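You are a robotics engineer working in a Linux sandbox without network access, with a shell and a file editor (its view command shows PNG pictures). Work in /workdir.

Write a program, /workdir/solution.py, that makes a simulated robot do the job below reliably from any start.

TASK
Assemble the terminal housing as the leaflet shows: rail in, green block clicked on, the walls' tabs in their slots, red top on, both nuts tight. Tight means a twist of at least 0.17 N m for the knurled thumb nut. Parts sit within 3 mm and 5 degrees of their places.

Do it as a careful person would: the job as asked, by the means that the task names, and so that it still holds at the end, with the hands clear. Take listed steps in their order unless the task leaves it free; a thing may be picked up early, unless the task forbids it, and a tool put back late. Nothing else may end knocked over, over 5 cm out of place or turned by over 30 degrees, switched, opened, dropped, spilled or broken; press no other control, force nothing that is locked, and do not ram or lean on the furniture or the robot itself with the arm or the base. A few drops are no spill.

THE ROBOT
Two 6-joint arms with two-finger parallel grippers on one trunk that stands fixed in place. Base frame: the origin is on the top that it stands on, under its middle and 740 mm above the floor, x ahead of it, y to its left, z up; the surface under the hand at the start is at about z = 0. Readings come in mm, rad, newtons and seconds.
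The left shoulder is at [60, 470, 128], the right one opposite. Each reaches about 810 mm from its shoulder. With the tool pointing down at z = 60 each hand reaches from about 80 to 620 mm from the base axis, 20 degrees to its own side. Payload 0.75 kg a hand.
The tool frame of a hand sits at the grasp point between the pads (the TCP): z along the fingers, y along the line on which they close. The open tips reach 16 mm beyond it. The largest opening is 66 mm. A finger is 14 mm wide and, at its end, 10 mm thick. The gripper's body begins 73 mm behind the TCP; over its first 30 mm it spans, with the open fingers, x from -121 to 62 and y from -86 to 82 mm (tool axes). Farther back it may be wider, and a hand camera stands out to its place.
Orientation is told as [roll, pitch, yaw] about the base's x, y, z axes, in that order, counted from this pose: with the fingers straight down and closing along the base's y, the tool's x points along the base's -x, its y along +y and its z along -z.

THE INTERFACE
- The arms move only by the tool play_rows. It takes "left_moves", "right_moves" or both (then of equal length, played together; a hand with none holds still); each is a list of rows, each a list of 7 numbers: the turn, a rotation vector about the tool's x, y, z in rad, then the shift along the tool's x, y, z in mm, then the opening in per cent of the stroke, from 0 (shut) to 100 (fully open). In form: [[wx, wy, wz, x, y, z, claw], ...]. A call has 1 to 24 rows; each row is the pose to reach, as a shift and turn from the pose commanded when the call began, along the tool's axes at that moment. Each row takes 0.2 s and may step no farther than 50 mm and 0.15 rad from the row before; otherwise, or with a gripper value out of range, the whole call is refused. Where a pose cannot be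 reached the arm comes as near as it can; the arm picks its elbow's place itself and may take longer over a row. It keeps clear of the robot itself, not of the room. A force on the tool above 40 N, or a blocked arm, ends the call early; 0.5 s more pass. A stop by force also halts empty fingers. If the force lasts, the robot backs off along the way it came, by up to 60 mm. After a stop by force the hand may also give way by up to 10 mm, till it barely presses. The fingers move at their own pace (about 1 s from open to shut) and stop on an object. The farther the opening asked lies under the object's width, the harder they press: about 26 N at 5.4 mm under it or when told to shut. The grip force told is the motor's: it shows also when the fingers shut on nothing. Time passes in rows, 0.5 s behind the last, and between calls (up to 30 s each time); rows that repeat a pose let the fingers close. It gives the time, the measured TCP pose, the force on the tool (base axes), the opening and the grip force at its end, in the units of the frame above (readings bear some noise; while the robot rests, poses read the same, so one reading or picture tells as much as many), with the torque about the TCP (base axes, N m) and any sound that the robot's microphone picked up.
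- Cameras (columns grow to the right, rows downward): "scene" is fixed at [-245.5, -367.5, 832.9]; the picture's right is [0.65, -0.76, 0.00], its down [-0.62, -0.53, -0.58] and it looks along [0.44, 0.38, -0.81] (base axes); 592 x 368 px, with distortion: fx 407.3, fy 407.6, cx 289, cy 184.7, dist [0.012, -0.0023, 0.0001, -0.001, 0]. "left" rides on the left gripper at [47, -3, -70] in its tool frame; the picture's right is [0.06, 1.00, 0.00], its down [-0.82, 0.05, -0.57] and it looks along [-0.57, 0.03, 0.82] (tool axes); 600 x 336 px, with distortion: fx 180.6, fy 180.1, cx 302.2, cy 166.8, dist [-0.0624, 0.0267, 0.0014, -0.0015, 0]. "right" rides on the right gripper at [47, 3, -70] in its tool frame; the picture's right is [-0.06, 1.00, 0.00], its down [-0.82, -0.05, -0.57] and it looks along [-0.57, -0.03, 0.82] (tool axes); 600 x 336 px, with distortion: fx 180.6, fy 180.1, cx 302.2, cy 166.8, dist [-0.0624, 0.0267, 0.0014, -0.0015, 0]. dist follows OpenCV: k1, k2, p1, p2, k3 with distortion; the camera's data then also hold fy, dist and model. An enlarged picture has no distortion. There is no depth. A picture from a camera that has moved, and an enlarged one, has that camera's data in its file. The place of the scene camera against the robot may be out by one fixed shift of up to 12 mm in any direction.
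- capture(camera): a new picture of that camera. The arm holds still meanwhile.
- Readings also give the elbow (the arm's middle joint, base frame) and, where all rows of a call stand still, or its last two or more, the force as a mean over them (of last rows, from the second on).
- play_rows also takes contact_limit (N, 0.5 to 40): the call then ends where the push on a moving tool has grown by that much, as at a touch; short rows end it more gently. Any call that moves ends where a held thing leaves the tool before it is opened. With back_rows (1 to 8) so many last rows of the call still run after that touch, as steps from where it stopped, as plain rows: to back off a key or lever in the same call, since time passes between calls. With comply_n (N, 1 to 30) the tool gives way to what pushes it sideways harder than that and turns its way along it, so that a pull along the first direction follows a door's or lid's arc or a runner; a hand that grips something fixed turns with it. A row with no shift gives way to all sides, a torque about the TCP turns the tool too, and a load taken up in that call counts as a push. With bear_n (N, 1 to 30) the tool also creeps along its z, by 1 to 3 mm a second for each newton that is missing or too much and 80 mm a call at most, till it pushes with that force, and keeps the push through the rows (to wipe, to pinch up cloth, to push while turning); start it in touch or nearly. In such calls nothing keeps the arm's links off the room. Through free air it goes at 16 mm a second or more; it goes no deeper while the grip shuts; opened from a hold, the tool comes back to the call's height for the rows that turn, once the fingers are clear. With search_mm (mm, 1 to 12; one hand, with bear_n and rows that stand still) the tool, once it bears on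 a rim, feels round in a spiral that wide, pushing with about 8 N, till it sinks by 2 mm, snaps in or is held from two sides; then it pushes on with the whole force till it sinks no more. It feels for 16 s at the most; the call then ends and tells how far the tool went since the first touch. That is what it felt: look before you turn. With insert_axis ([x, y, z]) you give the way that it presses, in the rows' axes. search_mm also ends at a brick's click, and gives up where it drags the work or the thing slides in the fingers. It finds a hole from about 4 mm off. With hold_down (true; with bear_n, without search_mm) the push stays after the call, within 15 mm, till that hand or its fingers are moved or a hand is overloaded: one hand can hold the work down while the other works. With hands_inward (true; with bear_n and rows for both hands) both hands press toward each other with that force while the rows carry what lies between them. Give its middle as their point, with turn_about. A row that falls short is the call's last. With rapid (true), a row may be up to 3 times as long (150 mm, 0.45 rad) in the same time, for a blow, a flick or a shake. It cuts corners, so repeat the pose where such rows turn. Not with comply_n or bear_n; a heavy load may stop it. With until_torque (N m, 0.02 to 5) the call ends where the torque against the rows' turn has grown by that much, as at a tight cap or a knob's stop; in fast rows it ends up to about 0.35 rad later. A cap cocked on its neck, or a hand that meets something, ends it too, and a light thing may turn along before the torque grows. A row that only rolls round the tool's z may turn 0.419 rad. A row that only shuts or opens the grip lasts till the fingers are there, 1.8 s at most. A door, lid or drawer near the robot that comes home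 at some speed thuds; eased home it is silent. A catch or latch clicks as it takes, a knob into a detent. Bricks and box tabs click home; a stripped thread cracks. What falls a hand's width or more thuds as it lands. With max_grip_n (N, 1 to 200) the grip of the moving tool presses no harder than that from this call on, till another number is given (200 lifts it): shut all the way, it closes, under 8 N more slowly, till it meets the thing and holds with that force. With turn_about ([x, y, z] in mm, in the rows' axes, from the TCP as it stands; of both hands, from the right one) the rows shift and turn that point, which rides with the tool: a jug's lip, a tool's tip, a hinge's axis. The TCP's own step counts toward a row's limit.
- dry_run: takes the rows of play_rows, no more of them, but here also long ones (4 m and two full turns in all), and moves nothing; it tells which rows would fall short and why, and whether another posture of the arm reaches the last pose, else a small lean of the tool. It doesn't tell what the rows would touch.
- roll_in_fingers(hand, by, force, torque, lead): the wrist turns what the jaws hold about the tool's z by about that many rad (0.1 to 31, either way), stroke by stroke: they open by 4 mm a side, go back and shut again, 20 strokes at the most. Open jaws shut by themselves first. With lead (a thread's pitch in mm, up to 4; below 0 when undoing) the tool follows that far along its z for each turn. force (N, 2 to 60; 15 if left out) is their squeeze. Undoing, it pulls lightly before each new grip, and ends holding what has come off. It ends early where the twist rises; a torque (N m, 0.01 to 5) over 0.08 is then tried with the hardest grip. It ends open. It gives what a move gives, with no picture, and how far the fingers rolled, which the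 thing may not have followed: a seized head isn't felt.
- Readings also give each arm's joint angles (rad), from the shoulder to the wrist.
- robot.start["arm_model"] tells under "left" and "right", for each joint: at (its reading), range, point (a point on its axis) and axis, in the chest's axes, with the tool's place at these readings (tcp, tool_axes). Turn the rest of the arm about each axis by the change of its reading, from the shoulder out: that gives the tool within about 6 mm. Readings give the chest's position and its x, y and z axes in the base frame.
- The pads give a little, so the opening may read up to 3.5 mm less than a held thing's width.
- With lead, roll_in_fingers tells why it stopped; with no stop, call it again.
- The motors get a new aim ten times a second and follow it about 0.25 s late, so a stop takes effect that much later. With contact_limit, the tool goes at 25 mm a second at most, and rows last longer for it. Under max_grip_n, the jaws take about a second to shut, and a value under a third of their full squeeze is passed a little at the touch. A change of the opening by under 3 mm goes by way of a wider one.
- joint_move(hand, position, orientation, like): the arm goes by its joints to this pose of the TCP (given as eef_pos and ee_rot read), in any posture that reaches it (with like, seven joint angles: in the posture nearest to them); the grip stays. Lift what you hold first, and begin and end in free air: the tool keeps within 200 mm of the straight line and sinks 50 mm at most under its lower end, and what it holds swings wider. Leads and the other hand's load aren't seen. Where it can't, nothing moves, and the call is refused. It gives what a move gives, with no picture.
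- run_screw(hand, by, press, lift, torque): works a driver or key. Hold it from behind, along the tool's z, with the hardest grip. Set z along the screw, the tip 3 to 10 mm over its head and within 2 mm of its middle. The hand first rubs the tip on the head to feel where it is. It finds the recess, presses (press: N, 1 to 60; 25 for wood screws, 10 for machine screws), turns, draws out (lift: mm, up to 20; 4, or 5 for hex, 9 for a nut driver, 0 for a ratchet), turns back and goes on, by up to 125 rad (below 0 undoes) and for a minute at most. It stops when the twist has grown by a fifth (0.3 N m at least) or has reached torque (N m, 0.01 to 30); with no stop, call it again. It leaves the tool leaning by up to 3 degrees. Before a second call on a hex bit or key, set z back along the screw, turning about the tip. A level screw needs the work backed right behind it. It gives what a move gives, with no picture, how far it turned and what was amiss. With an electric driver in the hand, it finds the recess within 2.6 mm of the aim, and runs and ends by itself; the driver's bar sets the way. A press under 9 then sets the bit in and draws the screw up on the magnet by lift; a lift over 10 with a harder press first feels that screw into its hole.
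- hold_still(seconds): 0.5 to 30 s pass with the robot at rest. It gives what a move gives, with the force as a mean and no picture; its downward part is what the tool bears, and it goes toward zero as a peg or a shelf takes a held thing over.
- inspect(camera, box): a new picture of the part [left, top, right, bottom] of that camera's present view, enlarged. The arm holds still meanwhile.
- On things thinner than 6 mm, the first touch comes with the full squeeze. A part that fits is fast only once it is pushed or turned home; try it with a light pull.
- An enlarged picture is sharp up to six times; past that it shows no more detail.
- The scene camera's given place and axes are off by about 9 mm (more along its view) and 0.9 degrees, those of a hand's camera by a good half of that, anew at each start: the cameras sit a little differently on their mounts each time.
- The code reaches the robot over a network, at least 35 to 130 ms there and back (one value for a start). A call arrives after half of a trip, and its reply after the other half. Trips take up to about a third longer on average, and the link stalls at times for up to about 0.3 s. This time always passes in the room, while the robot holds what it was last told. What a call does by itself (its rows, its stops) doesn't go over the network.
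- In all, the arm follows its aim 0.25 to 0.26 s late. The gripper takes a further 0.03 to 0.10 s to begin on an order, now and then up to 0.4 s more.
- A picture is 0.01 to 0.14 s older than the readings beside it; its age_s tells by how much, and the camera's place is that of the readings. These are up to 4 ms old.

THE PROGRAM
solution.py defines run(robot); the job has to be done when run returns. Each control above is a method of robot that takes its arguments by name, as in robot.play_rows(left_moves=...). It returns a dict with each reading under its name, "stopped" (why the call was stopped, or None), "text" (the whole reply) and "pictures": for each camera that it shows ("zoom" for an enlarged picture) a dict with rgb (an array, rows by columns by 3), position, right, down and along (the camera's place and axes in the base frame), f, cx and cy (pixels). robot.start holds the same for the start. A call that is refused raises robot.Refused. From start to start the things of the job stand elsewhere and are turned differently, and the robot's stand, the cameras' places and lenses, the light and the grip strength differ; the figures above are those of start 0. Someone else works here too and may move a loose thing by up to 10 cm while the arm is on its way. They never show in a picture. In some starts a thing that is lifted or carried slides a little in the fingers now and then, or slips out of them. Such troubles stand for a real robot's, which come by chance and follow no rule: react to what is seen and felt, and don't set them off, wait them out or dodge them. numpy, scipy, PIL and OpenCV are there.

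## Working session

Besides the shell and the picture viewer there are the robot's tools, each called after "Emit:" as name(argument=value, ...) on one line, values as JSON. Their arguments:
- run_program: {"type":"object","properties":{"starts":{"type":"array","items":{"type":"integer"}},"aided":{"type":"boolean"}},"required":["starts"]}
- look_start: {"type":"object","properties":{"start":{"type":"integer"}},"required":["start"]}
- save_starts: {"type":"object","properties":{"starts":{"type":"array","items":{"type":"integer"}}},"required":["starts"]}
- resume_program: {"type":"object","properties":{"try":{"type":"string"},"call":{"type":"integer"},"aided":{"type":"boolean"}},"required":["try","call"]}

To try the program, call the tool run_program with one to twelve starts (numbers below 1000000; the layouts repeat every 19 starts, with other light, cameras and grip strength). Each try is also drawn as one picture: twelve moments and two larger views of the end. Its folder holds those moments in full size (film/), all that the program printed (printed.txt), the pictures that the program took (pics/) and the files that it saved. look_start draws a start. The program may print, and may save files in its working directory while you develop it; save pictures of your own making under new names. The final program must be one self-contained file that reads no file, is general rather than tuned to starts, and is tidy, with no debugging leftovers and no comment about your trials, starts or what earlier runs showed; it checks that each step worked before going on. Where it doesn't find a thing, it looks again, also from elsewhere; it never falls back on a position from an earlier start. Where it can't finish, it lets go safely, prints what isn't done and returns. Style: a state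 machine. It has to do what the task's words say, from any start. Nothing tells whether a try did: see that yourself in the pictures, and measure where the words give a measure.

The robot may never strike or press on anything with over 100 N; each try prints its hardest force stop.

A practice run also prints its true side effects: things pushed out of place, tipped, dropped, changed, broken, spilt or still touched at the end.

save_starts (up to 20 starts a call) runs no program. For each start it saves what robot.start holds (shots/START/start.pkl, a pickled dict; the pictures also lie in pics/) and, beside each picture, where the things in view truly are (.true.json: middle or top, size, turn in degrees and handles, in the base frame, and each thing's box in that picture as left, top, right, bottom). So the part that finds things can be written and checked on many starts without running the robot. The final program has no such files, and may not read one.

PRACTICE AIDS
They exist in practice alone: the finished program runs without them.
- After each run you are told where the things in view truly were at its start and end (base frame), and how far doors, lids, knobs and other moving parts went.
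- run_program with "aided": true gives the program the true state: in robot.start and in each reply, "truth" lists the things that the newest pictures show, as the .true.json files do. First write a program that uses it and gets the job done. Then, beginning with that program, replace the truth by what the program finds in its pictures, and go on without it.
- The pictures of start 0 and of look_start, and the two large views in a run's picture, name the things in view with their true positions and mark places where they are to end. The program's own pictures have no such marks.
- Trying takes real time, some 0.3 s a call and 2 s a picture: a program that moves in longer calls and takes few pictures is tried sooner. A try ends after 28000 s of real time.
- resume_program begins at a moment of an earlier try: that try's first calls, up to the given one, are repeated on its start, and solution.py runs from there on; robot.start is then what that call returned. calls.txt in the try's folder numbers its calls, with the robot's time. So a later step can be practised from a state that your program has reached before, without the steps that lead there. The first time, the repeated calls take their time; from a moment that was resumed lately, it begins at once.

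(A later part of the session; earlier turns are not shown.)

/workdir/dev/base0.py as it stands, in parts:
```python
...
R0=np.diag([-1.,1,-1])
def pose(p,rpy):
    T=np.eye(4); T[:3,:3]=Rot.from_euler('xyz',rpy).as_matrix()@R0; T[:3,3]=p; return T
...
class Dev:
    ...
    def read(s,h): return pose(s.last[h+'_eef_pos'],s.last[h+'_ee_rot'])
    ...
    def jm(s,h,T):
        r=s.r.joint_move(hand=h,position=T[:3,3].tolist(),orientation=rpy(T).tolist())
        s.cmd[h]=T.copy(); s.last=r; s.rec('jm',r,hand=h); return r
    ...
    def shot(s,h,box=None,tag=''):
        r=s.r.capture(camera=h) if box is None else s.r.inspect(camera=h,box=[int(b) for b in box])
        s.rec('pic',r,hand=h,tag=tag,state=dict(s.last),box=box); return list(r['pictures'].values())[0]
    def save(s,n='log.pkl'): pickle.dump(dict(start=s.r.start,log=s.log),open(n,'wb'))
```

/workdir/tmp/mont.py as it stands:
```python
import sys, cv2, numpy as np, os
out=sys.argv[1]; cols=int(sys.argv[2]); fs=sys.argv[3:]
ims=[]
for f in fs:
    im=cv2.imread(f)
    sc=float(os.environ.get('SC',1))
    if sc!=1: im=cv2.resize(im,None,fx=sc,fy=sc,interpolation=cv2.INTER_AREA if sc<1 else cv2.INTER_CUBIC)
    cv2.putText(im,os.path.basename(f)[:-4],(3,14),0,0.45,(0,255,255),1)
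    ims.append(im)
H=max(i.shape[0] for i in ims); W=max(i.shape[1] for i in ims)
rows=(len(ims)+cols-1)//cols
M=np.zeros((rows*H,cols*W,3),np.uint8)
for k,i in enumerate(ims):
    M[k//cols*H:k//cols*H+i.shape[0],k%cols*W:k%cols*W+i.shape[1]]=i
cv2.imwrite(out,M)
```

```bash
cd /workdir; ls runs/004*; cat runs/004*/printed.txt
```

```text
calls.txt
film
film.png
log.pkl
pics
printed.txt
solution.py
/workdir/runs/004_start0 2 True
left hand would fall short: row 1 (row 1: joint 5 at its end (1 is at the shoulder); short by 456.0 mm and 0.0 rad; no clear posture reaches the last pose from here)
{'stopped': None, 'text': 'left hand would fall short: row 1, 2, 3 (row 1: joint 5 at its end (1 is at the shoulder); short by 6.0 mm and 0.0 rad; no clear posture reaches the last pose from here)', 'left hand would fall short': 'row 1, 2, 3 (row 1: joint 5 at its end (1 is at the shoulder); short by 6.0 mm and 0.0 rad; no clear posture reaches the last pose from here)', 'truth': [{'name': 'slotted housing base', 'centre': [231.0, -5.0, 40.0], 'size': [174.0, 114.0, 80.0], 'yaw': -88.0, 'tilt': 0, 'foot_top_z': [0.0, 80.0]}, {'name': 'top hat rail', 'centre': [231.0, -355.0, 10.0], 'size': [136.0, 35.0, 19.0], 'yaw': 180.0, 'tilt': 0, 'foot_top_z': [0.0, 19.0]}, {'name': 'bent housing wall', 'centre': [242.0, 253.0, 32.0], 'size': [150.0, 44.0, 63.0], 'yaw': -73.0, 'tilt': 0, 'foot_top_z': [0.0, 63.0]}, {'name': 'bent housing wall', 'centre': [340.0, 225.0, 32.0], 'size': [150.0, 44.0, 63.0], 'yaw': 96.0, 'tilt': 0, 'foot_top_z': [0.0, 63.0]}, {'name': 'housing top', 'centre': [318.0, -222.0, 15.0], 'size': [157.0, 97.0, 30.0], 'yaw': 178.0, 'tilt': 0, 'foot_top_z': [0.0, 30.0]}, {'name': 'terminal block', 'centre': [371.0, -60.0, 16.0], 'size': [40.0, 44.0, 31.0], 'yaw': -147.0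, 'tilt': 0, 'foot_top_z': [0.0, 31.0]}, {'name': 'knurled thumb nut', 'centre': [66.0, -220.0, 8.0], 'size': [24.0, 24.0, 15.0], 'yaw': -99.0, 'tilt': 0, 'foot_top_z': [0.0, 15.0]}, {'name': 'knurled thumb nut', 'centre': [315.0, -141.0, 8.0], 'size': [24.0, 24.0, 15.0], 'yaw': -92.0, 'tilt': 0, 'foot_top_z': [0.0, 15.0]}, {'name': 'housing leaflet', 'centre': [595.0, -59.0, 133.0], 'size': [420.0, 193.0, 265.0], 'yaw': -93.0, 'tilt': 0, 'foot_top_z': [0.0, 265.0]}], 'pictures': {}}
{'stopped': None, 'text': 'every row is in reach', 'every row is in reach': '', 'truth': [{'name': 'slotted housing base', 'centre': [231.0, -5.0, 40.0], 'size': [174.0, 114.0, 80.0], 'yaw': -88.0, 'tilt': 0, 'foot_top_z': [0.0, 80.0]}, {'name': 'top hat rail', 'centre': [231.0, -355.0, 10.0], 'size': [136.0, 35.0, 19.0], 'yaw': 180.0, 'tilt': 0, 'foot_top_z': [0.0, 19.0]}, {'name': 'bent housing wall', 'centre': [242.0, 253.0, 32.0], 'size': [150.0, 44.0, 63.0], 'yaw': -73.0, 'tilt': 0, 'foot_top_z': [0.0, 63.0]}, {'name': 'bent housing wall', 'centre': [340.0, 225.0, 32.0], 'size': [150.0, 44.0, 63.0], 'yaw': 96.0, 'tilt': 0, 'foot_top_z': [0.0, 63.0]}, {'name': 'housing top', 'centre': [318.0, -222.0, 15.0], 'size': [157.0, 97.0, 30.0], 'yaw': 178.0, 'tilt': 0, 'foot_top_z': [0.0, 30.0]}, {'name': 'terminal block', 'centre': [371.0, -60.0, 16.0], 'size': [40.0, 44.0, 31.0], 'yaw': -147.0, 'tilt': 0, 'foot_top_z': [0.0, 31.0]}, {'name': 'knurled thumb nut', 'centre': [66.0, -220.0, 8.0], 'size': [24.0, 24.0, 15.0], 'yaw': -99.0, 'tilt': 0, 'foot_top_z': [0.0, 15.0]}, {'name': 'knurled thumb nut', 'centre': [315.0, -141.0, 8.0], 'size': [24.0, 24.0, 15.0], 'yaw': -92.0, 'tilt': 0, 'foot_top_z': [0.0, 15.0]}, {'name': 'housing leaflet', 'centre': [595.0, -59.0, 133.0], 'size': [420.0, 193.0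, 265.0], 'yaw': -93.0, 'tilt': 0, 'foot_top_z': [0.0, 265.0]}], 'pictures': {}}
time: 1.7
left_eef_pos: [280.7, 67.6, 266.8]
left_ee_rot: [0.016, 0.012, -0.007]
left_wrist_force: [1.9, -2.6, 2.3]
left_wrist_torque: [0.12, -0.02, 0.02]
left_gripper_width: 66.2
left_grasp_force: 0.2
left_joint angles: [1.068, 0.419, 0.0, 0.853, 0.003, 1.89, 1.061]
left_elbow: [144.3, 316.0, 374.7]
right_eef_pos: [281.3, -397.6, 247.8]
right_ee_rot: [-0.005, 0.01, 0.002]
right_wrist_force: [5.1, 3.7, 4.1]
right_wrist_torque: [0.08, -0.09, -0.08]
right_gripper_width: 66.2
right_grasp_force: 0.1
right_joint angles: [0.318, -0.407, 0.0, 1.909, -0.002, 1.651, 0.316]
right_elbow: [-2.1, -490.3, 427.8]
chest position: [0.0, -0.1, 127.9]
chest axes: [[1.0, -0.0001, 0.0], [0.0001, 1.0, 0.0], [0.0, 0.0, 1.0]]
time: 3.3
left_eef_pos: [280.0, 196.6, 241.6]
left_ee_rot: [0.019, 0.018, -0.002]
left_wrist_force: [4.5, -7.2, 2.7]
left_wrist_torque: [0.01, 0.1, 0.12]
left_gripper_width: 66.2
left_grasp_force: 0.1
left_joint angles: [0.892, -0.01, 0.0, 1.539, 0.002, 1.641, 0.888]
left_elbow: [97.6, 424.1, 430.5]
right_eef_pos: [280.7, -398.3, 246.9]
right_ee_rot: [-0.005, 0.012, 0.002]
right_wrist_force: [4.3, 3.4, 2.7]
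right_wrist_torque: [0.05, -0.06, -0.06]
right_gripper_width: 66.2
right_grasp_force: 0.1
right_joint angles: [0.316, -0.408, 0.0, 1.913, -0.002, 1.651, 0.312]
right_elbow: [-2.1, -490.3, 427.8]
chest position: [0.0, -0.1, 127.9]
chest axes: [[1.0, 0.0, 0.0], [0.0, 1.0, 0.0], [0.0, 0.0, 1.0]]
t 3.206575870513916
[280. 200. 250.] [-0.5 -2.4 -8.3] [ 0.019  0.018 -0.002] [0.892, -0.014, 0.0, 1.543, 0.002, 1.639, 0.888] [4.1, -5.7, 2.8] [96.5, 429.8, 429.1] 5.9
[280. 200. 250.] [-0.6 -2.1 -8.3] [ 0.019  0.018 -0.002] [0.892, -0.016, 0.0, 1.545, 0.002, 1.639, 0.888] [3.0, -5.0, 2.6] [96.5, 429.8, 429.1] 8.5
[280. 200. 250.] [-0.6 -1.9 -8.3] [ 0.019  0.018 -0.002] [0.892, -0.016, 0.0, 1.545, 0.002, 1.639, 0.888] [2.7, -4.9, 2.1] [95.3, 427.8, 428.8] 11.1
[250.   0. 180.] [ 0.6  4.8 -9.6] [ 0.023  0.009 -0.005] [1.182, 0.553, 0.0, 0.956, 0.0, 1.656, 1.176] [-4.1, 11.5, -4.5] [139.1, 277.8, 353.6] 13.5
[251.5   0.  180. ] [-0.6  4.  -9.8] [ 0.024  0.011 -0.005] [1.182, 0.559, 0.0, 0.949, 0.0, 1.66, 1.176] [-4.8, 11.3, -4.2] [135.8, 275.1, 353.5] 14.5
[253.   0. 180.] [-1.7  2.9 -9.4] [ 0.023  0.009 -0.005] [1.182, 0.565, 0.0, 0.937, 0.0, 1.665, 1.176] [-4.9, 12.6, -4.2] [140.8, 274.9, 350.0] 15.3
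[254.5   0.  180. ] [-2.7  2.1 -9.9] [ 0.023  0.009 -0.005] [1.182, 0.567, 0.0, 0.934, 0.0, 1.665, 1.176] [-5.2, 10.6, -4.0] [140.8, 273.8, 349.5] 16.1
[256.   0. 180.] [-4.1  1.3 -9.4] [ 0.023  0.009 -0.005] [1.182, 0.569, 0.0, 0.929, 0.0, 1.667, 1.176] [-5.9, 11.8, -3.9] [140.8, 273.8, 349.5] 17.0
[257.5   0.  180. ] [-4.   1.1 -9.5] [ 0.023  0.009 -0.003] [1.18, 0.576, 0.0, 0.92, 0.0, 1.672, 1.176] [-5.8, 11.4, -3.8] [141.9, 272.4, 345.5] 17.8
[259.   0. 180.] [ -3.1   1.2 -10.1] [ 0.023  0.009 -0.003] [1.175, 0.579, 0.0, 0.915, 0.0, 1.672, 1.171] [-5.8, 11.3, -3.3] [142.4, 272.2, 348.4] 18.6
[260.5   0.  180. ] [-3.9  1.1 -9.8] [ 0.023  0.009 -0.003] [1.173, 0.579, 0.0, 0.911, 0.0, 1.674, 1.169] [-5.1, 11.6, -3.7] [141.8, 269.4, 348.2] 19.4
[262.   0. 180.] [-3.7  0.4 -9.4] [ 0.023  0.009 -0.003] [1.171, 0.586, 0.0, 0.899, 0.0, 1.681, 1.166] [-5.9, 11.9, -3.7] [145.0, 270.7, 345.1] 20.2
[260.5   0.  180. ] [-2.   0.  -9.3] [ 0.021  0.009 -0.004] [1.171, 0.586, 0.0, 0.899, 0.0, 1.679, 1.166] [0.5, 0.2, 0.8] [145.0, 270.7, 345.1] 21.0
[259.   0. 180.] [-0.4 -0.1 -9.4] [ 0.02   0.009 -0.004] [1.171, 0.586, 0.0, 0.899, 0.0, 1.677, 1.166] [0.5, -1.1, 1.9] [145.0, 270.7, 345.1] 21.9
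[257.5   0.  180. ] [ 1.1 -0.1 -9.5] [ 0.02   0.009 -0.004] [1.171, 0.586, 0.0, 0.899, 0.0, 1.677, 1.166] [0.5, -2.1, 2.0] [145.0, 270.7, 345.1] 22.7
[256.   0. 180.] [  2.5   0.4 -11.4] [ 0.023  0.011 -0.004] [1.171, 0.586, 0.0, 0.906, 0.0, 1.674, 1.166] [2.3, -7.6, 3.0] [145.0, 270.7, 345.1] 23.5
[254.5   0.  180. ] [  3.6   0.5 -12.6] [ 0.024  0.011 -0.004] [1.171, 0.586, 0.0, 0.909, 0.0, 1.672, 1.168] [2.6, -5.0, 1.3] [145.0, 270.7, 345.1] 24.3
[253.   0. 180.] [  2.6   1.  -16.1] [ 0.033  0.014 -0.003] [1.176, 0.586, 0.0, 0.922, 0.0, 1.669, 1.171] [4.8, -11.8, 2.4] [143.4, 271.3, 347.4] 25.1
[251.5   0.  180. ] [  2.4   1.  -17.9] [ 0.035  0.014 -0.004] [1.178, 0.586, 0.0, 0.929, 0.0, 1.665, 1.175] [5.1, -11.4, 1.7] [144.9, 271.4, 346.5] 26.0
[250.   0. 180.] [  2.7   0.5 -17.9] [ 0.035  0.014 -0.004] [1.182, 0.586, 0.0, 0.929, 0.0, 1.665, 1.178] [2.7, -5.9, -0.1] [144.9, 271.4, 346.5] 26.8
[248.5   0.  180. ] [  2.8   0.2 -18. ] [ 0.035  0.014 -0.004] [1.185, 0.586, 0.0, 0.93, 0.0, 1.665, 1.18] [6.1, -12.8, 2.5] [140.9, 269.1, 346.4] 27.6
[247.   0. 180.] [  2.7   0.  -18.5] [ 0.037  0.014 -0.004] [1.187, 0.583, 0.0, 0.935, 0.0, 1.662, 1.183] [5.5, -13.8, 1.9] [140.5, 273.4, 347.2] 28.5
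[245.5   0.  180. ] [  2.5  -0.1 -18.9] [ 0.037  0.014 -0.004] [1.19, 0.581, 0.0, 0.941, 0.0, 1.66, 1.185] [6.2, -12.5, 2.2] [140.5, 273.4, 347.2] 29.3
[244.   0. 180.] [  2.7  -0.  -18.3] [ 0.037  0.014 -0.004] [1.192, 0.578, 0.0, 0.944, 0.0, 1.66, 1.189] [5.4, -14.2, 3.1] [138.6, 271.8, 349.6] 30.1
[242.5   0.  180. ] [  2.6   0.3 -18.5] [ 0.037  0.014 -0.004] [1.196, 0.574, 0.0, 0.951, 0.0, 1.655, 1.192] [6.1, -12.3, 2.1] [138.1, 272.4, 345.5] 30.9
[241.   0. 180.] [  2.3   0.1 -19. ] [ 0.037  0.014 -0.004] [1.199, 0.572, 0.0, 0.955, 0.0, 1.653, 1.194] [5.5, -12.2, 2.2] [137.4, 270.1, 348.1] 31.7
[239.5   0.  180. ] [  3.1   0.2 -19. ] [ 0.037  0.014 -0.004] [1.201, 0.569, 0.0, 0.962, 0.0, 1.649, 1.196] [6.6, -12.6, 2.2] [134.7, 271.8, 348.8] 32.5
[238.   0. 180.] [  2.8  -0.2 -18.7] [ 0.035  0.014 -0.003] [1.204, 0.569, 0.0, 0.962, 0.0, 1.649, 1.199] [4.7, -11.5, 1.5] [134.0, 269.7, 349.2] 33.4
[239.5   0.  180. ] [  1.1   0.1 -18.9] [ 0.037  0.014 -0.003] [1.204, 0.567, 0.0, 0.963, 0.0, 1.649, 1.199] [5.6, -13.4, 3.2] [136.1, 273.9, 349.5] 34.2
[241.   0. 180.] [ -0.4   0.1 -18.8] [ 0.037  0.014 -0.003] [1.204, 0.567, 0.0, 0.965, 0.0, 1.649, 1.199] [3.6, -11.5, 3.0] [136.1, 273.9, 349.5] 35.0
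[242.5   0.  180. ] [ -1.9   0.1 -18.7] [ 0.035  0.014 -0.003] [1.204, 0.567, 0.0, 0.965, 0.0, 1.649, 1.199] [2.1, -7.6, 0.2] [136.1, 273.9, 349.5] 35.8
[244.   0. 180.] [ -3.4   0.6 -18.2] [ 0.038  0.014 -0.003] [1.204, 0.567, 0.0, 0.963, 0.0, 1.651, 1.199] [-2.0, 3.3, -4.0] [136.1, 273.9, 349.5] 36.6
[245.5   0.  180. ] [ -3.8   0.4 -16.4] [ 0.035  0.014 -0.003] [1.203, 0.567, 0.0, 0.958, 0.0, 1.655, 1.197] [-2.2, 4.7, -3.9] [136.1, 273.9, 349.5] 37.4
[247.   0. 180.] [ -4.5   1.  -16.2] [ 0.037  0.014 -0.003] [1.199, 0.567, 0.0, 0.956, 0.0, 1.658, 1.196] [-2.0, 4.8, -3.0] [135.9, 272.2, 346.4] 38.2
[248.5   0.  180. ] [ -4.7   1.2 -14.9] [ 0.033  0.012 -0.004] [1.197, 0.567, 0.0, 0.953, 0.0, 1.658, 1.192] [-2.5, 6.7, -3.9] [135.9, 272.2, 346.4] 39.1
[250.   0. 180.] [ -4.4   0.9 -12.1] [ 0.028  0.01  -0.004] [1.194, 0.567, 0.0, 0.944, 0.0, 1.663, 1.189] [-4.1, 9.6, -3.5] [139.3, 273.7, 349.6] 39.9

[250.    1.5 180. ] [ -3.4  -0.3 -12.2] [ 0.028  0.01  -0.004] [1.192, 0.567, 0.0, 0.942, 0.0, 1.662, 1.187] [-1.5, -0.1, -0.1] [139.3, 273.7, 349.6] 40.7
[250.   3. 180.] [ -2.3  -1.3 -14.3] [ 0.03   0.012 -0.004] [1.19, 0.567, 0.0, 0.951, 0.0, 1.656, 1.185] [3.1, -10.7, 3.2] [140.9, 273.7, 346.6] 41.5
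[250.    4.5 180. ] [ -2.7  -1.7 -16.4] [ 0.033  0.014 -0.004] [1.19, 0.567, 0.0, 0.958, 0.0, 1.655, 1.185] [3.9, -12.6, 3.3] [140.9, 273.7, 346.6] 42.3
[250.   6. 180.] [ -2.5  -1.9 -17.8] [ 0.037  0.014 -0.004] [1.189, 0.562, 0.0, 0.97, 0.0, 1.648, 1.183] [5.3, -13.6, 2.2] [134.0, 275.6, 350.4] 43.1
[250.    7.5 180. ] [ -2.3  -1.6 -18.3] [ 0.037  0.014 -0.004] [1.187, 0.555, 0.0, 0.986, 0.0, 1.641, 1.182] [4.2, -14.0, 3.2] [137.5, 275.9, 352.7] 44.0
[250.   9. 180.] [ -2.7  -1.8 -18.4] [ 0.035  0.014 -0.004] [1.187, 0.548, 0.0, 0.995, 0.0, 1.637, 1.182] [4.4, -12.9, 2.3] [138.4, 275.5, 353.7] 44.8
[250.   10.5 180. ] [ -2.9  -2.4 -17.9] [ 0.035  0.014 -0.004] [1.187, 0.545, 0.0, 1.002, 0.0, 1.635, 1.182] [3.8, -13.4, 2.0] [136.4, 277.2, 351.4] 45.7
[250.  12. 180.] [ -2.7  -2.  -17.6] [ 0.036  0.014 -0.003] [1.183, 0.538, 0.0, 1.012, 0.0, 1.632, 1.18] [4.2, -13.5, 2.7] [136.1, 283.5, 354.3] 46.5
[250.   10.5 180. ] [ -2.6   0.2 -17.5] [ 0.036  0.014 -0.003] [1.183, 0.536, 0.0, 1.014, 0.0, 1.632, 1.18] [-0.2, -2.2, -2.1] [136.7, 280.9, 355.9] 47.3
[250.   9. 180.] [ -2.6   1.7 -17.3] [ 0.036  0.014 -0.003] [1.183, 0.534, 0.0, 1.014, 0.0, 1.632, 1.18] [-1.9, 4.0, -3.1] [136.7, 280.9, 355.9] 48.1
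[250.    7.5 180. ] [ -2.1   1.6 -13.3] [ 0.03   0.013 -0.004] [1.183, 0.534, 0.0, 1.0, 0.0, 1.637, 1.18] [-3.8, 9.1, -4.3] [136.7, 280.9, 355.9] 48.9
[250.   6. 180.] [-1.5  2.  -9.2] [ 0.023  0.008 -0.003] [1.183, 0.536, 0.0, 0.988, 0.0, 1.644, 1.18] [-5.4, 11.6, -2.8] [136.7, 280.9, 355.9] 49.7
[250.    4.5 180. ] [-1.   2.3 -9.7] [ 0.023  0.008 -0.003] [1.183, 0.541, 0.0, 0.979, 0.0, 1.646, 1.18] [-5.7, 11.4, -4.1] [137.8, 278.4, 355.1] 50.5
[250.   3. 180.] [-0.5  2.6 -9.2] [ 0.023  0.008 -0.003] [1.183, 0.548, 0.0, 0.963, 0.0, 1.655, 1.18] [-4.0, 11.2, -3.9] [137.7, 276.8, 351.5] 51.4
[250.    1.5 180. ] [-0.1  3.2 -9.5] [ 0.023  0.008 -0.003] [1.183, 0.552, 0.0, 0.96, 0.0, 1.655, 1.18] [-5.4, 11.2, -3.9] [138.7, 277.2, 351.2] 52.2
[250.   0. 180.] [ 0.   3.9 -9.2] [ 0.024  0.008 -0.003] [1.183, 0.557, 0.0, 0.949, 0.0, 1.66, 1.18] [-3.6, 11.9, -4.8] [138.4, 278.1, 350.2] 53.0
[250.   -1.5 180. ] [ 0.7  3.9 -9.6] [ 0.023  0.008 -0.003] [1.183, 0.564, 0.0, 0.937, 0.0, 1.665, 1.18] [-3.5, 10.3, -3.3] [139.6, 277.3, 350.5] 53.8
[250.  -3. 180.] [ 1.4  3.2 -9.1] [ 0.023  0.008 -0.003] [1.183, 0.574, 0.0, 0.918, 0.0, 1.672, 1.18] [-4.4, 9.9, -3.1] [141.0, 270.6, 347.4] 54.7
[250.   -4.5 180. ] [ 1.5  4.4 -9.6] [ 0.023  0.008 -0.003] [1.183, 0.576, 0.0, 0.918, 0.0, 1.672, 1.18] [-4.5, 12.1, -3.8] [140.3, 269.5, 348.6] 55.5
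[250.  -6. 180.] [ 1.6  4.  -9.2] [ 0.023  0.008 -0.003] [1.185, 0.586, 0.0, 0.901, 0.0, 1.679, 1.182] [-4.6, 12.4, -3.9] [141.3, 268.9, 344.4] 56.4
[250.   -7.5 180. ] [  1.8   3.6 -10.2] [ 0.023  0.008 -0.003] [1.187, 0.595, 0.0, 0.888, 0.0, 1.684, 1.183] [-4.8, 13.1, -3.8] [142.1, 269.6, 343.8] 57.2
[250.  -9. 180.] [ 2.3  3.6 -9.6] [ 0.023  0.008 -0.003] [1.187, 0.602, 0.0, 0.873, 0.0, 1.691, 1.183] [-4.1, 12.4, -4.2] [144.4, 268.7, 340.7] 58.0
[250.  -10.5 180. ] [ 2.4  3.  -9.9] [ 0.023  0.008 -0.003] [1.189, 0.613, 0.0, 0.857, 0.0, 1.696, 1.183] [-4.1, 12.1, -3.7] [141.4, 264.2, 338.5] 58.8
[250. -12. 180.] [  2.7   2.3 -10.2] [ 0.023  0.008 -0.003] [1.189, 0.623, 0.0, 0.838, 0.0, 1.705, 1.185] [-5.0, 12.1, -4.4] [144.4, 262.9, 334.0] 59.6
[250.  -10.5 180. ] [  2.6   0.4 -10.1] [ 0.021  0.009 -0.003] [1.189, 0.623, 0.0, 0.838, 0.0, 1.703, 1.185] [2.5, -5.9, 2.3] [144.4, 262.9, 334.0] 60.4
[250.  -9. 180.] [  2.2   0.3 -14.9] [ 0.029  0.012 -0.004] [1.189, 0.623, 0.0, 0.853, 0.0, 1.696, 1.185] [4.6, -10.5, 3.4] [142.7, 260.0, 339.0] 61.2
[250.   -7.5 180. ] [  1.9  -0.8 -16.3] [ 0.033  0.012 -0.004] [1.189, 0.623, 0.0, 0.859, 0.0, 1.695, 1.185] [4.8, -12.3, 3.4] [146.6, 262.2, 338.0] 62.0
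[250.  -6. 180.] [  1.2  -0.5 -18.5] [ 0.037  0.014 -0.003] [1.189, 0.62, 0.0, 0.873, 0.0, 1.689, 1.185] [6.0, -14.4, 3.5] [141.7, 264.0, 334.7] 62.9
[250.   -4.5 180. ] [  0.8  -0.8 -18.3] [ 0.037  0.014 -0.003] [1.189, 0.611, 0.0, 0.888, 0.0, 1.682, 1.185] [5.6, -13.5, 3.2] [143.6, 264.1, 338.4] 63.7
[250.  -3. 180.] [  0.1  -0.6 -19. ] [ 0.037  0.014 -0.003] [1.189, 0.6, 0.0, 0.909, 0.0, 1.672, 1.185] [6.2, -14.4, 2.8] [143.6, 266.5, 343.9] 64.5
[250.   -1.5 180. ] [ -0.4  -1.  -19. ] [ 0.037  0.014 -0.003] [1.189, 0.595, 0.0, 0.916, 0.0, 1.669, 1.185] [4.9, -14.1, 3.3] [140.5, 271.0, 345.9] 65.3
[250.   0. 180.] [ -0.9  -1.1 -18.7] [ 0.037  0.014 -0.003] [1.189, 0.588, 0.0, 0.929, 0.0, 1.665, 1.185] [5.4, -14.5, 3.1] [140.2, 265.8, 342.5] 66.1

[250.    0.  181.5] [ -1.1  -0.6 -20. ] [ 0.04   0.016 -0.004] [1.189, 0.588, 0.0, 0.929, 0.0, 1.669, 1.185] [2.6, -6.3, -1.3] [140.7, 268.9, 340.7] 66.9
[250.   0. 183.] [ -1.3   0.4 -21.4] [ 0.044  0.017 -0.004] [1.189, 0.588, 0.0, 0.929, 0.0, 1.674, 1.185] [0.1, -1.2, -3.8] [140.7, 268.9, 340.7] 67.8
[250.    0.  184.5] [ -1.5   0.9 -22.6] [ 0.046  0.018 -0.004] [1.189, 0.588, 0.0, 0.927, 0.0, 1.676, 1.185] [0.4, -1.2, -3.9] [140.7, 268.9, 340.7] 68.6
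[250.   0. 186.] [ -1.7   1.1 -21.8] [ 0.046  0.018 -0.004] [1.189, 0.586, 0.0, 0.92, 0.0, 1.682, 1.185] [0.1, 0.9, -4.0] [140.7, 268.9, 340.7] 69.4
[250.    0.  187.5] [ -1.6   1.  -20.7] [ 0.044  0.018 -0.003] [1.189, 0.586, 0.0, 0.913, 0.0, 1.689, 1.185] [-1.6, 2.9, -3.9] [140.7, 268.9, 340.7] 70.3
[250.   0. 189.] [ -1.5   0.7 -20.2] [ 0.042  0.016 -0.003] [1.189, 0.586, 0.0, 0.906, 0.0, 1.695, 1.185] [-0.6, 1.5, -3.8] [140.7, 268.9, 340.7] 71.1
[250.    0.  190.5] [ -1.3   0.7 -18.2] [ 0.04   0.016 -0.003] [1.189, 0.586, 0.0, 0.895, 0.0, 1.702, 1.185] [-1.2, 3.5, -3.8] [140.7, 268.9, 340.7] 71.9
[250.   0. 192.] [ -1.3   0.8 -19.5] [ 0.04   0.016 -0.003] [1.189, 0.586, 0.0, 0.895, 0.0, 1.703, 1.185] [0.2, -1.9, -1.7] [140.7, 268.9, 340.7] 72.8
[250.    0.  190.5] [ -1.    0.3 -17.8] [ 0.037  0.014 -0.004] [1.189, 0.586, 0.0, 0.895, 0.0, 1.702, 1.185] [3.8, -10.1, 2.4] [140.7, 268.9, 340.7] 73.5
[250.   0. 189.] [ -0.9  -0.  -16. ] [ 0.035  0.014 -0.003] [1.189, 0.585, 0.0, 0.895, 0.0, 1.7, 1.185] [3.5, -7.5, 1.2] [140.7, 268.9, 340.7] 74.4
[250.    0.  187.5] [ -0.6  -0.9 -15.2] [ 0.031  0.012 -0.003] [1.189, 0.585, 0.0, 0.897, 0.0, 1.693, 1.185] [4.0, -11.1, 2.8] [140.7, 268.9, 340.7] 75.2
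[250.   0. 186.] [ -0.7  -0.8 -15.9] [ 0.031  0.012 -0.003] [1.189, 0.585, 0.0, 0.904, 0.0, 1.688, 1.185] [4.4, -11.6, 3.7] [140.7, 268.9, 340.7] 76.0
[250.    0.  184.5] [ -0.5  -0.6 -16.2] [ 0.033  0.012 -0.003] [1.189, 0.585, 0.0, 0.911, 0.0, 1.681, 1.185] [4.4, -12.2, 1.7] [140.7, 268.9, 340.7] 76.8
[250.   0. 183.] [ -0.7  -0.6 -17.4] [ 0.033  0.014 -0.001] [1.189, 0.585, 0.0, 0.922, 0.0, 1.672, 1.185] [5.0, -12.7, 3.5] [140.7, 268.9, 340.7] 77.6
[250.    0.  181.5] [ -0.7  -0.6 -17.2] [ 0.033  0.014 -0.001] [1.189, 0.585, 0.0, 0.925, 0.0, 1.669, 1.185] [4.6, -12.9, 2.9] [140.7, 268.9, 340.7] 78.5
[250.   0. 180.] [ -0.6  -0.7 -16.8] [ 0.035  0.014 -0.002] [1.189, 0.583, 0.0, 0.93, 0.0, 1.665, 1.185] [4.8, -12.6, 2.2] [140.2, 269.2, 346.7] 79.3
[250.    0.  178.5] [ -0.7  -0.4 -17.3] [ 0.035  0.014 -0.002] [1.189, 0.583, 0.0, 0.937, 0.0, 1.66, 1.185] [4.3, -13.1, 3.1] [140.2, 269.2, 346.7] 80.1
[250.   0. 177.] [ -1.    0.  -18.5] [ 0.037  0.014 -0.002] [1.189, 0.583, 0.0, 0.946, 0.0, 1.653, 1.185] [4.2, -13.7, 3.3] [140.2, 269.2, 346.7] 80.9
[250.    0.  175.5] [ -0.7  -0.5 -17.2] [ 0.033  0.014 -0.002] [1.189, 0.583, 0.0, 0.948, 0.0, 1.648, 1.185] [5.2, -12.0, 2.1] [140.2, 269.2, 346.7] 81.7
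[250.   0. 174.] [ -0.5  -0.9 -15.8] [ 0.031  0.012 -0.001] [1.189, 0.583, 0.0, 0.948, 0.0, 1.646, 1.185] [4.2, -10.1, 2.4] [140.2, 269.2, 346.7] 82.5
[250.    0.  172.5] [ -0.4  -0.6 -16.5] [ 0.033  0.014 -0.002] [1.189, 0.583, 0.0, 0.956, 0.0, 1.639, 1.185] [4.6, -12.2, 2.3] [140.2, 269.2, 346.7] 83.3
[250.   0. 171.] [ -0.3  -0.9 -15.6] [ 0.031  0.012 -0.002] [1.189, 0.581, 0.0, 0.958, 0.0, 1.635, 1.185] [5.1, -11.5, 3.1] [140.2, 269.2, 346.7] 84.1
[250.    0.  169.5] [ -0.6  -0.4 -17.3] [ 0.033  0.014 -0.002] [1.189, 0.581, 0.0, 0.969, 0.0, 1.628, 1.185] [4.8, -11.4, 2.6] [140.2, 269.2, 346.7] 85.0
[250.   0. 168.] [ -0.5  -0.6 -17. ] [ 0.033  0.012 -0.002] [1.189, 0.581, 0.0, 0.974, 0.0, 1.621, 1.185] [4.0, -11.8, 2.0] [140.2, 269.2, 346.7] 85.8
[250.    0.  169.5] [ -0.6  -0.4 -18.5] [ 0.033  0.014 -0.002] [1.187, 0.581, 0.0, 0.974, 0.0, 1.621, 1.185] [2.4, -8.8, 0.8] [140.2, 269.2, 346.7] 86.6
[250.   0. 171.] [ -0.9   1.  -19.6] [ 0.04   0.016 -0.002] [1.187, 0.581, 0.0, 0.974, 0.0, 1.628, 1.185] [0.9, -1.8, -1.6] [140.2, 269.2, 346.7] 87.4
[250.    0.  172.5] [ -1.1   1.6 -20.9] [ 0.044  0.017 -0.002] [1.187, 0.581, 0.0, 0.974, 0.0, 1.634, 1.185] [-0.5, -0.1, -3.2] [140.2, 269.2, 346.7] 88.2
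[250.   0. 174.] [ -1.2   2.  -22.1] [ 0.045  0.017 -0.002] [1.187, 0.579, 0.0, 0.974, 0.0, 1.635, 1.185] [0.3, -1.8, -3.4] [140.2, 269.2, 346.7] 89.0
[250.    0.  175.5] [ -1.1   1.5 -20.2] [ 0.042  0.016 -0.002] [1.187, 0.579, 0.0, 0.963, 0.0, 1.642, 1.185] [-1.6, 2.8, -3.5] [140.2, 269.2, 346.7] 89.8
[250.   0. 177.] [ -1.1   1.3 -20.1] [ 0.04   0.016 -0.002] [1.187, 0.579, 0.0, 0.958, 0.0, 1.648, 1.183] [-1.7, 2.9, -3.5] [140.2, 269.2, 346.7] 90.8
[250.    0.  178.5] [ -1.    1.5 -19.5] [ 0.04   0.016 -0.002] [1.187, 0.579, 0.0, 0.953, 0.0, 1.655, 1.183] [-1.0, 4.0, -3.7] [140.0, 270.2, 344.2] 91.6
[250.   0. 180.] [ -0.7   1.2 -18.1] [ 0.038  0.016 -0.002] [1.187, 0.579, 0.0, 0.942, 0.0, 1.662, 1.183] [-2.8, 3.8, -4.1] [138.7, 271.5, 344.7] 92.4

t 89.38359808921814
{'position': array([202.2,  -3.2, 231.8]), 'right': array([-0.0567,  0.9976,  0.0389]), 'down': array([0.8254, 0.0249, 0.5639]), 'along': array([ 0.5616,  0.0641, -0.8249]), 'f': 171.7, 'cx': 300.0, 'cy': 165.4, 'age_s': 0.035, 'rgb': (332, 600, 3)}
{'position': array([202.2,  -3.2, 231.8]), 'right': array([-0.0567,  0.9976,  0.0388]), 'down': array([0.8254, 0.0249, 0.5639]), 'along': array([ 0.5616,  0.0641, -0.8249]), 'f': 342.2, 'cx': 302.9, 'cy': 329.6, 'age_s': 0.036, 'rgb': (332, 600, 3)}
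{'position': array([202.2,  -3.2, 231.8]), 'right': array([-0.0567,  0.9976,  0.0387]), 'down': array([0.8254, 0.0249, 0.564 ]), 'along': array([ 0.5617,  0.064 , -0.8249]), 'f': 192.4, 'cx': 302.1, 'cy': 185.6, 'age_s': 0.023, 'rgb': (332, 600, 3)}
t 93.51245188713074
```

```bash
cd /workdir; cat > dev/kin0.py <<'E'
import numpy as np
from scipy.spatial.transform import Rotation as Rot
J6=[0,1,3,4,5,6]
class Kin:
    def __init__(s,m,chest):
        s.at=np.array(m['at'])[J6]; s.pt=np.array(m['point'])[J6]+chest; s.ax=np.array(m['axis'])[J6]; s.ax/=np.linalg.norm(s.ax,axis=1)[:,None]
        s.rng=np.array(m['range'])[J6]
        s.T=np.eye(4); u,_,v=np.linalg.svd(np.array(m['tool_axes']).T); s.T[:3,:3]=u@v; s.T[:3,3]=np.array(m['tcp'])+chest
    def fk(s,q,full=False):
        M=np.eye(4); P=[];A=[]
        for i in range(6):
            P.append(M[:3,:3]@s.pt[i]+M[:3,3]); A.append(M[:3,:3]@s.ax[i])
            E=np.eye(4); E[:3,:3]=Rot.from_rotvec(s.ax[i]*(q[i]-s.at[i])).as_matrix(); E[:3,3]=s.pt[i]-E[:3,:3]@s.pt[i]
            M=M@E
        T=M@s.T
        if not full: return T
        P=np.array(P);A=np.array(A)
        return T,np.vstack([np.cross(A,T[:3,3]-P).T,A.T]),P,A
    def ik(s,T,q):
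        q=np.array(q,float)
        for i in range(30):
            F,J,_,_=s.fk(q,True)
            e=np.r_[T[:3,3]-F[:3,3],Rot.from_matrix(T[:3,:3]@F[:3,:3].T).as_rotvec()]
            d=np.linalg.solve(J,e); q+=d*min(1,0.3/np.abs(d).max())
            if np.abs(d).max()<1e-7: break
        return q
E
cat > tmp/an.py <<'E'
import sys; sys.path.insert(0,'dev')
from base0 import *; from kin0 import *
np.set_printoptions(precision=4,suppress=True,linewidth=200)
L=pickle.load(open('runs/004_start0/log.pkl','rb'))
for h in ('left','right'):
    K=Kin(L['start']['arm_model'][h],np.array(L['start']['chest position']))
    T,J,P,A=K.fk(np.zeros(6),True); print(h); print(P);print(A);print(T)
K=Kin(L['start']['arm_model']['left'],np.array(L['start']['chest position']))
rows=[]
for e in L['log']:
    if e['kind']!='go': continue
    r=e['reply']; q=np.array(r['left_joint angles'])[J6]; T=pose(r['left_eef_pos'],r['left_ee_rot'])
    q2=K.ik(T,q); qc=K.ik(e['cmd']['left'],q)
    F,J,P,A=K.fk(q,True)
    tau=J.T@np.r_[np.array(r['left_wrist_force']),np.array(r['left_wrist_torque'])*1000]/1000
    rows.append(np.r_[q2-q,qc-q,tau,qc,q,F[:3,3]-T[:3,3]])
rows=np.array(rows)
print(rows[:,:6].mean(0),rows[:,:6].std(0)); print(rows[:,30:].mean(0),rows[:,30:].std(0))
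print(rows[:,6:12].min(0),rows[:,6:12].max(0))
print(rows[:,12:18].min(0),rows[:,12:18].max(0))
for j in range(6): print(j,np.polyfit(rows[:,6+j],rows[:,12+j],1))
try:
    import matplotlib; print('mpl')
except Exception as e: print(e)
np.save('tmp/rows.npy',rows)
E
python3 tmp/an.py; python3 tmp/mont.py tmp/a.png 2 runs/004_start0/pics/1*.png
```

```text
left
[[ 60.     469.9     79.9   ]
 [ 60.     469.9    127.9   ]
 [119.4947 469.9207 427.9129]
 [119.554  469.9432 627.9621]
 [119.4681 469.9346 727.9513]
 [119.4066 469.884  832.7753]]
[[ 0.  0. -1.]
 [ 0.  1.  0.]
 [ 0.  1.  0.]
 [-0. -0. -1.]
 [ 0.  1. -0.]
 [-0. -0. -1.]]
[[  1.       0.0008  -0.0008 119.3359]
 [ -0.0008   1.       0.     469.8924]
 [  0.0008  -0.       1.     927.6976]
 [  0.       0.       0.       1.    ]]
right
[[  60.     -470.1      79.9   ]
 [  60.     -470.1     127.9   ]
 [ 119.5692 -470.1152  427.9492]
 [ 119.5654 -470.1094  627.8769]
 [ 119.5127 -470.0886  727.9085]
 [ 119.5717 -470.086   832.7356]]
[[ 0.      0.      1.    ]
 [ 0.0001  1.      0.    ]
 [ 0.0001  1.     -0.    ]
 [-0.      0.0001  1.    ]
 [ 0.      1.     -0.0001]
 [-0.      0.      1.    ]]
[[   1.       -0.0008   -0.0008  119.5055]
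 [   0.0008    1.        0.0001 -470.0338]
 [   0.0008   -0.0001    1.      927.6572]
 [   0.        0.        0.        1.    ]]
[-0.0002 -0.0006  0.0009  0.0003 -0.0001 -0.0003] [0.0007 0.0011 0.0016 0.0006 0.0013 0.0007]
[ 0.0081 -0.1771 -0.0255] [0.2875 0.2024 0.3815]
[-0.0086 -0.0397 -0.0299  0.0008 -0.0067 -0.0049] [ 0.0071 -0.0006  0.007   0.0008  0.0074  0.0102]
[-0.7258 -1.2464 -3.6669 -0.307  -2.9876 -0.1602] [0.6525 1.8907 3.5376 0.3009 2.6578 0.1314]
0 [-29.2576   0.0474]
1 [61.4133  1.7872]
2 [-250.6182   -2.984 ]
3 [-20022.4298     15.8378]
4 [405.049  -0.786]
5 [-17.0276   0.0511]
No module named 'matplotlib'
```

View /workdir/tmp/a.png

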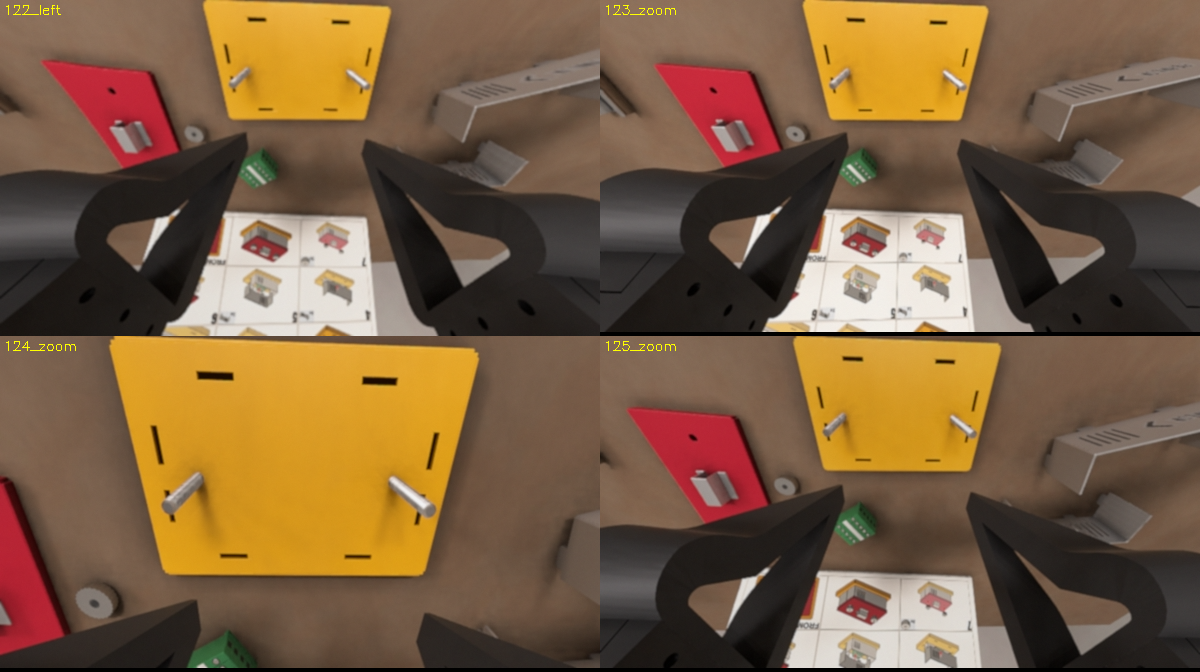

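```bash
cd /workdir; cat >> dev/kin0.py <<'E'
def aik(T,h):
    sg=1 if h=='right' else -1
    W=T[:3,3]-199.7*T[:3,2]-np.array([60,-470*sg,127.9])
    a=np.arctan2(W[1],W[0]); r=np.hypot(W[0],W[1]); z=W[2]
    L1=np.hypot(59.55,300); d=np.hypot(r,z)
    c=(d*d-L1*L1-9e4)/(2*L1*300)
    if abs(c)>1: return None
    b=np.arccos(c); off=np.arctan2(59.55,300)
    q3=b+off; q2=np.arctan2(r,z)-np.arctan2(300*np.sin(b),L1+300*np.cos(b))-off
    M=(Rot.from_euler('z',a)*Rot.from_euler('y',q2+q3)).as_matrix().T@T[:3,:3]
    q5=np.arccos(np.clip(M[2,2],-1,1)); q4=np.arctan2(M[1,2],M[0,2]); q6=np.arctan2(M[2,1],-M[2,0])
    return np.array([a*sg,q2,q3,q4*sg,q5,q6*sg])
LIM=np.array([[-3.054,3.054],[-1.815,1.2217],[0.035,3.106],[-3.054,3.054],[-1.83,2.199],[-3.054,3.054]])
def okq(q,m=0.08): return q is not None and np.all(q>LIM[:,0]+m) and np.all(q<LIM[:,1]-m) and q[2]>0.45
E
cat > solution.py <<'E'
import sys; sys.path.insert(0,'/workdir/dev')
from base0 import *; from kin0 import *
def campose(p):
    T=np.eye(4); T[:3,:3]=np.array([p['right'],p['down'],p['along']]).T; T[:3,3]=p['position']; return T
def run(robot):
    d=Dev(robot)
    X={h:np.linalg.inv(d.read(h))@campose(robot.start['pictures'][h]) for h in ('left','right')}
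    print(X)
    for h in X: print(aik(d.read(h),h),robot.start[h+'_joint angles'])
    park={'left':pose([250,480,250],[0,0,0]),'right':pose([250,-480,250],[0,0,0])}
    d.jm('right',park['right']); d.jm('left',park['left'])
    tr=robot.start['truth']; seen=set()
    for h,names in (('left',['slotted housing base','bent housing wall','terminal block']),('right',['top hat rail','housing top','knurled thumb nut'])):
      for nm in names:
        t=[t for t in tr if t['name']==nm][0]
        c=np.array(t['centre'],float)
        if 'base' in nm: c[2]=25
        big=max(t['size'])>100
        for az,tilt in ((0,-15),(0,25),(60,20),(125,20),(180,15),(-60,20),(-125,20)):
            for tl in (tilt,tilt-10,tilt-20):
                R=(Rot.from_euler('z',az,degrees=True)*Rot.from_euler('y',-tl,degrees=True)).as_matrix()@R0
                dr=R@X[h][:3,:3]@np.array([0,(72-167)/180,1.]); dr/=np.linalg.norm(dr)
                dist=(215 if big else 165)
                while True:
                    T=np.eye(4); T[:3,:3]=R; T[:3,3]=c-dist*dr-R@X[h][:3,3]
                    if T[2,3]>(135 if h=='left' else 85): break
                    dist+=5
                q=aik(T,h)
                if okq(q) and abs(q[3])<1.5 and np.hypot(*T[:2,3])>130 and T[0,3]<400: break
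            else: continue
            try:
                if np.linalg.norm(d.cmd[h][:3,3]-T[:3,3])>0:
                    U=T.copy(); U[2,3]+=12
                    d.jm(h,U)
            except robot.Refused as e:
                print('refused',nm,az,str(e)[:100]); continue
            w=min(300,180*(max(t['size'])*1.5+50)/dist)
            d.shot(h,[300-w/2,max(0,72-w*.28),300+w/2,max(0,72-w*.28)+w*.56],tag=nm)
      d.jm(h,park[h])
    d.save()
E
```

```text
(no output)
```

Emit:
run_program(starts=[0], aided=true)

```text
start 0: the program ran to its end; ended at 94 s after 76 calls; force stops 0; side effects: none; picture: runs/005_start0/film.png
truly, at the start (base frame, mm): slotted housing base middle [231.0, -5.0, 40.0], turned -88.0 degrees; top hat rail middle [231.0, -355.0, 10.0], turned 180.0 degrees; bent housing wall middle [242.0, 253.0, 32.0], turned -73.0 degrees; bent housing wall middle [340.0, 225.0, 32.0], turned 96.0 degrees; housing top middle [318.0, -222.0, 15.0], turned 178.0 degrees; terminal block middle [371.0, -60.0, 16.0], turned -147.0 degrees; knurled thumb nut middle [66.0, -220.0, 8.0], turned -99.0 degrees; knurled thumb nut middle [315.0, -141.0, 8.0], turned -92.0 degrees; housing leaflet middle [595.0, -59.0, 133.0], turned -93.0 degrees
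truly, at the end (base frame, mm): slotted housing base middle [231.0, -5.0, 40.0], turned -88.0 degrees; top hat rail middle [231.0, -355.0, 10.0], turned 180.0 degrees; bent housing wall middle [242.0, 253.0, 32.0], turned -73.0 degrees; bent housing wall middle [340.0, 225.0, 32.0], turned 96.0 degrees; housing top middle [318.0, -222.0, 15.0], turned 178.0 degrees; terminal block middle [371.0, -60.0, 16.0], turned -147.0 degrees; knurled thumb nut middle [66.0, -220.0, 8.0], turned -99.0 degrees; knurled thumb nut middle [315.0, -141.0, 8.0], turned -92.0 degrees
{'left': array([[ 5.99005364e-02, -8.16568880e-01, -5.74087582e-01,
         4.81419570e+01],
       [ 9.98188289e-01,  4.88957754e-02,  3.45210800e-02,
        -1.81882446e+00],
       [-7.78370720e-05, -5.75091756e-01,  8.18038119e-01,
        -6.91216598e+01],
       [ 0.00000000e+00,  0.00000000e+00,  0.00000000e+00,
         1.00000000e+00]]), 'right': array([[-5.89036882e-02, -8.16673853e-01, -5.74101000e-01,
         4.63525642e+01],
       [ 9.98282045e-01, -4.86389531e-02, -3.31829353e-02,
         2.88308248e+00],
       [-7.37538182e-04, -5.75050329e-01,  8.18056273e-01,
        -7.02167190e+01],
       [ 0.00000000e+00,  0.00000000e+00,  0.00000000e+00,
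         1.00000000e+00]])}
[1.06808653e+00 4.18952535e-01 8.51263442e-01 3.47755296e-04
 1.89332835e+00 1.06108864e+00] [1.068, 0.419, 0.0, 0.853, 0.0, 1.892, 1.061]
[ 5.28092179e-01  1.09577534e-01  1.47233619e+00 -1.40420219e-03
  1.58126626e+00  5.22984630e-01] [0.527, 0.11, 0.0, 1.473, -0.002, 1.581, 0.522]
```

```bash
cd /workdir; ls runs/005*/pics/*zoom.png | wc -l; python3 tmp/mont.py tmp/a.png 3 $(ls runs/005*/pics/*zoom.png | head -15);  python3 tmp/mont.py tmp/b.png 3 $(ls runs/005*/pics/*zoom.png | tail -n +16| head -18)
```

```text
36
```

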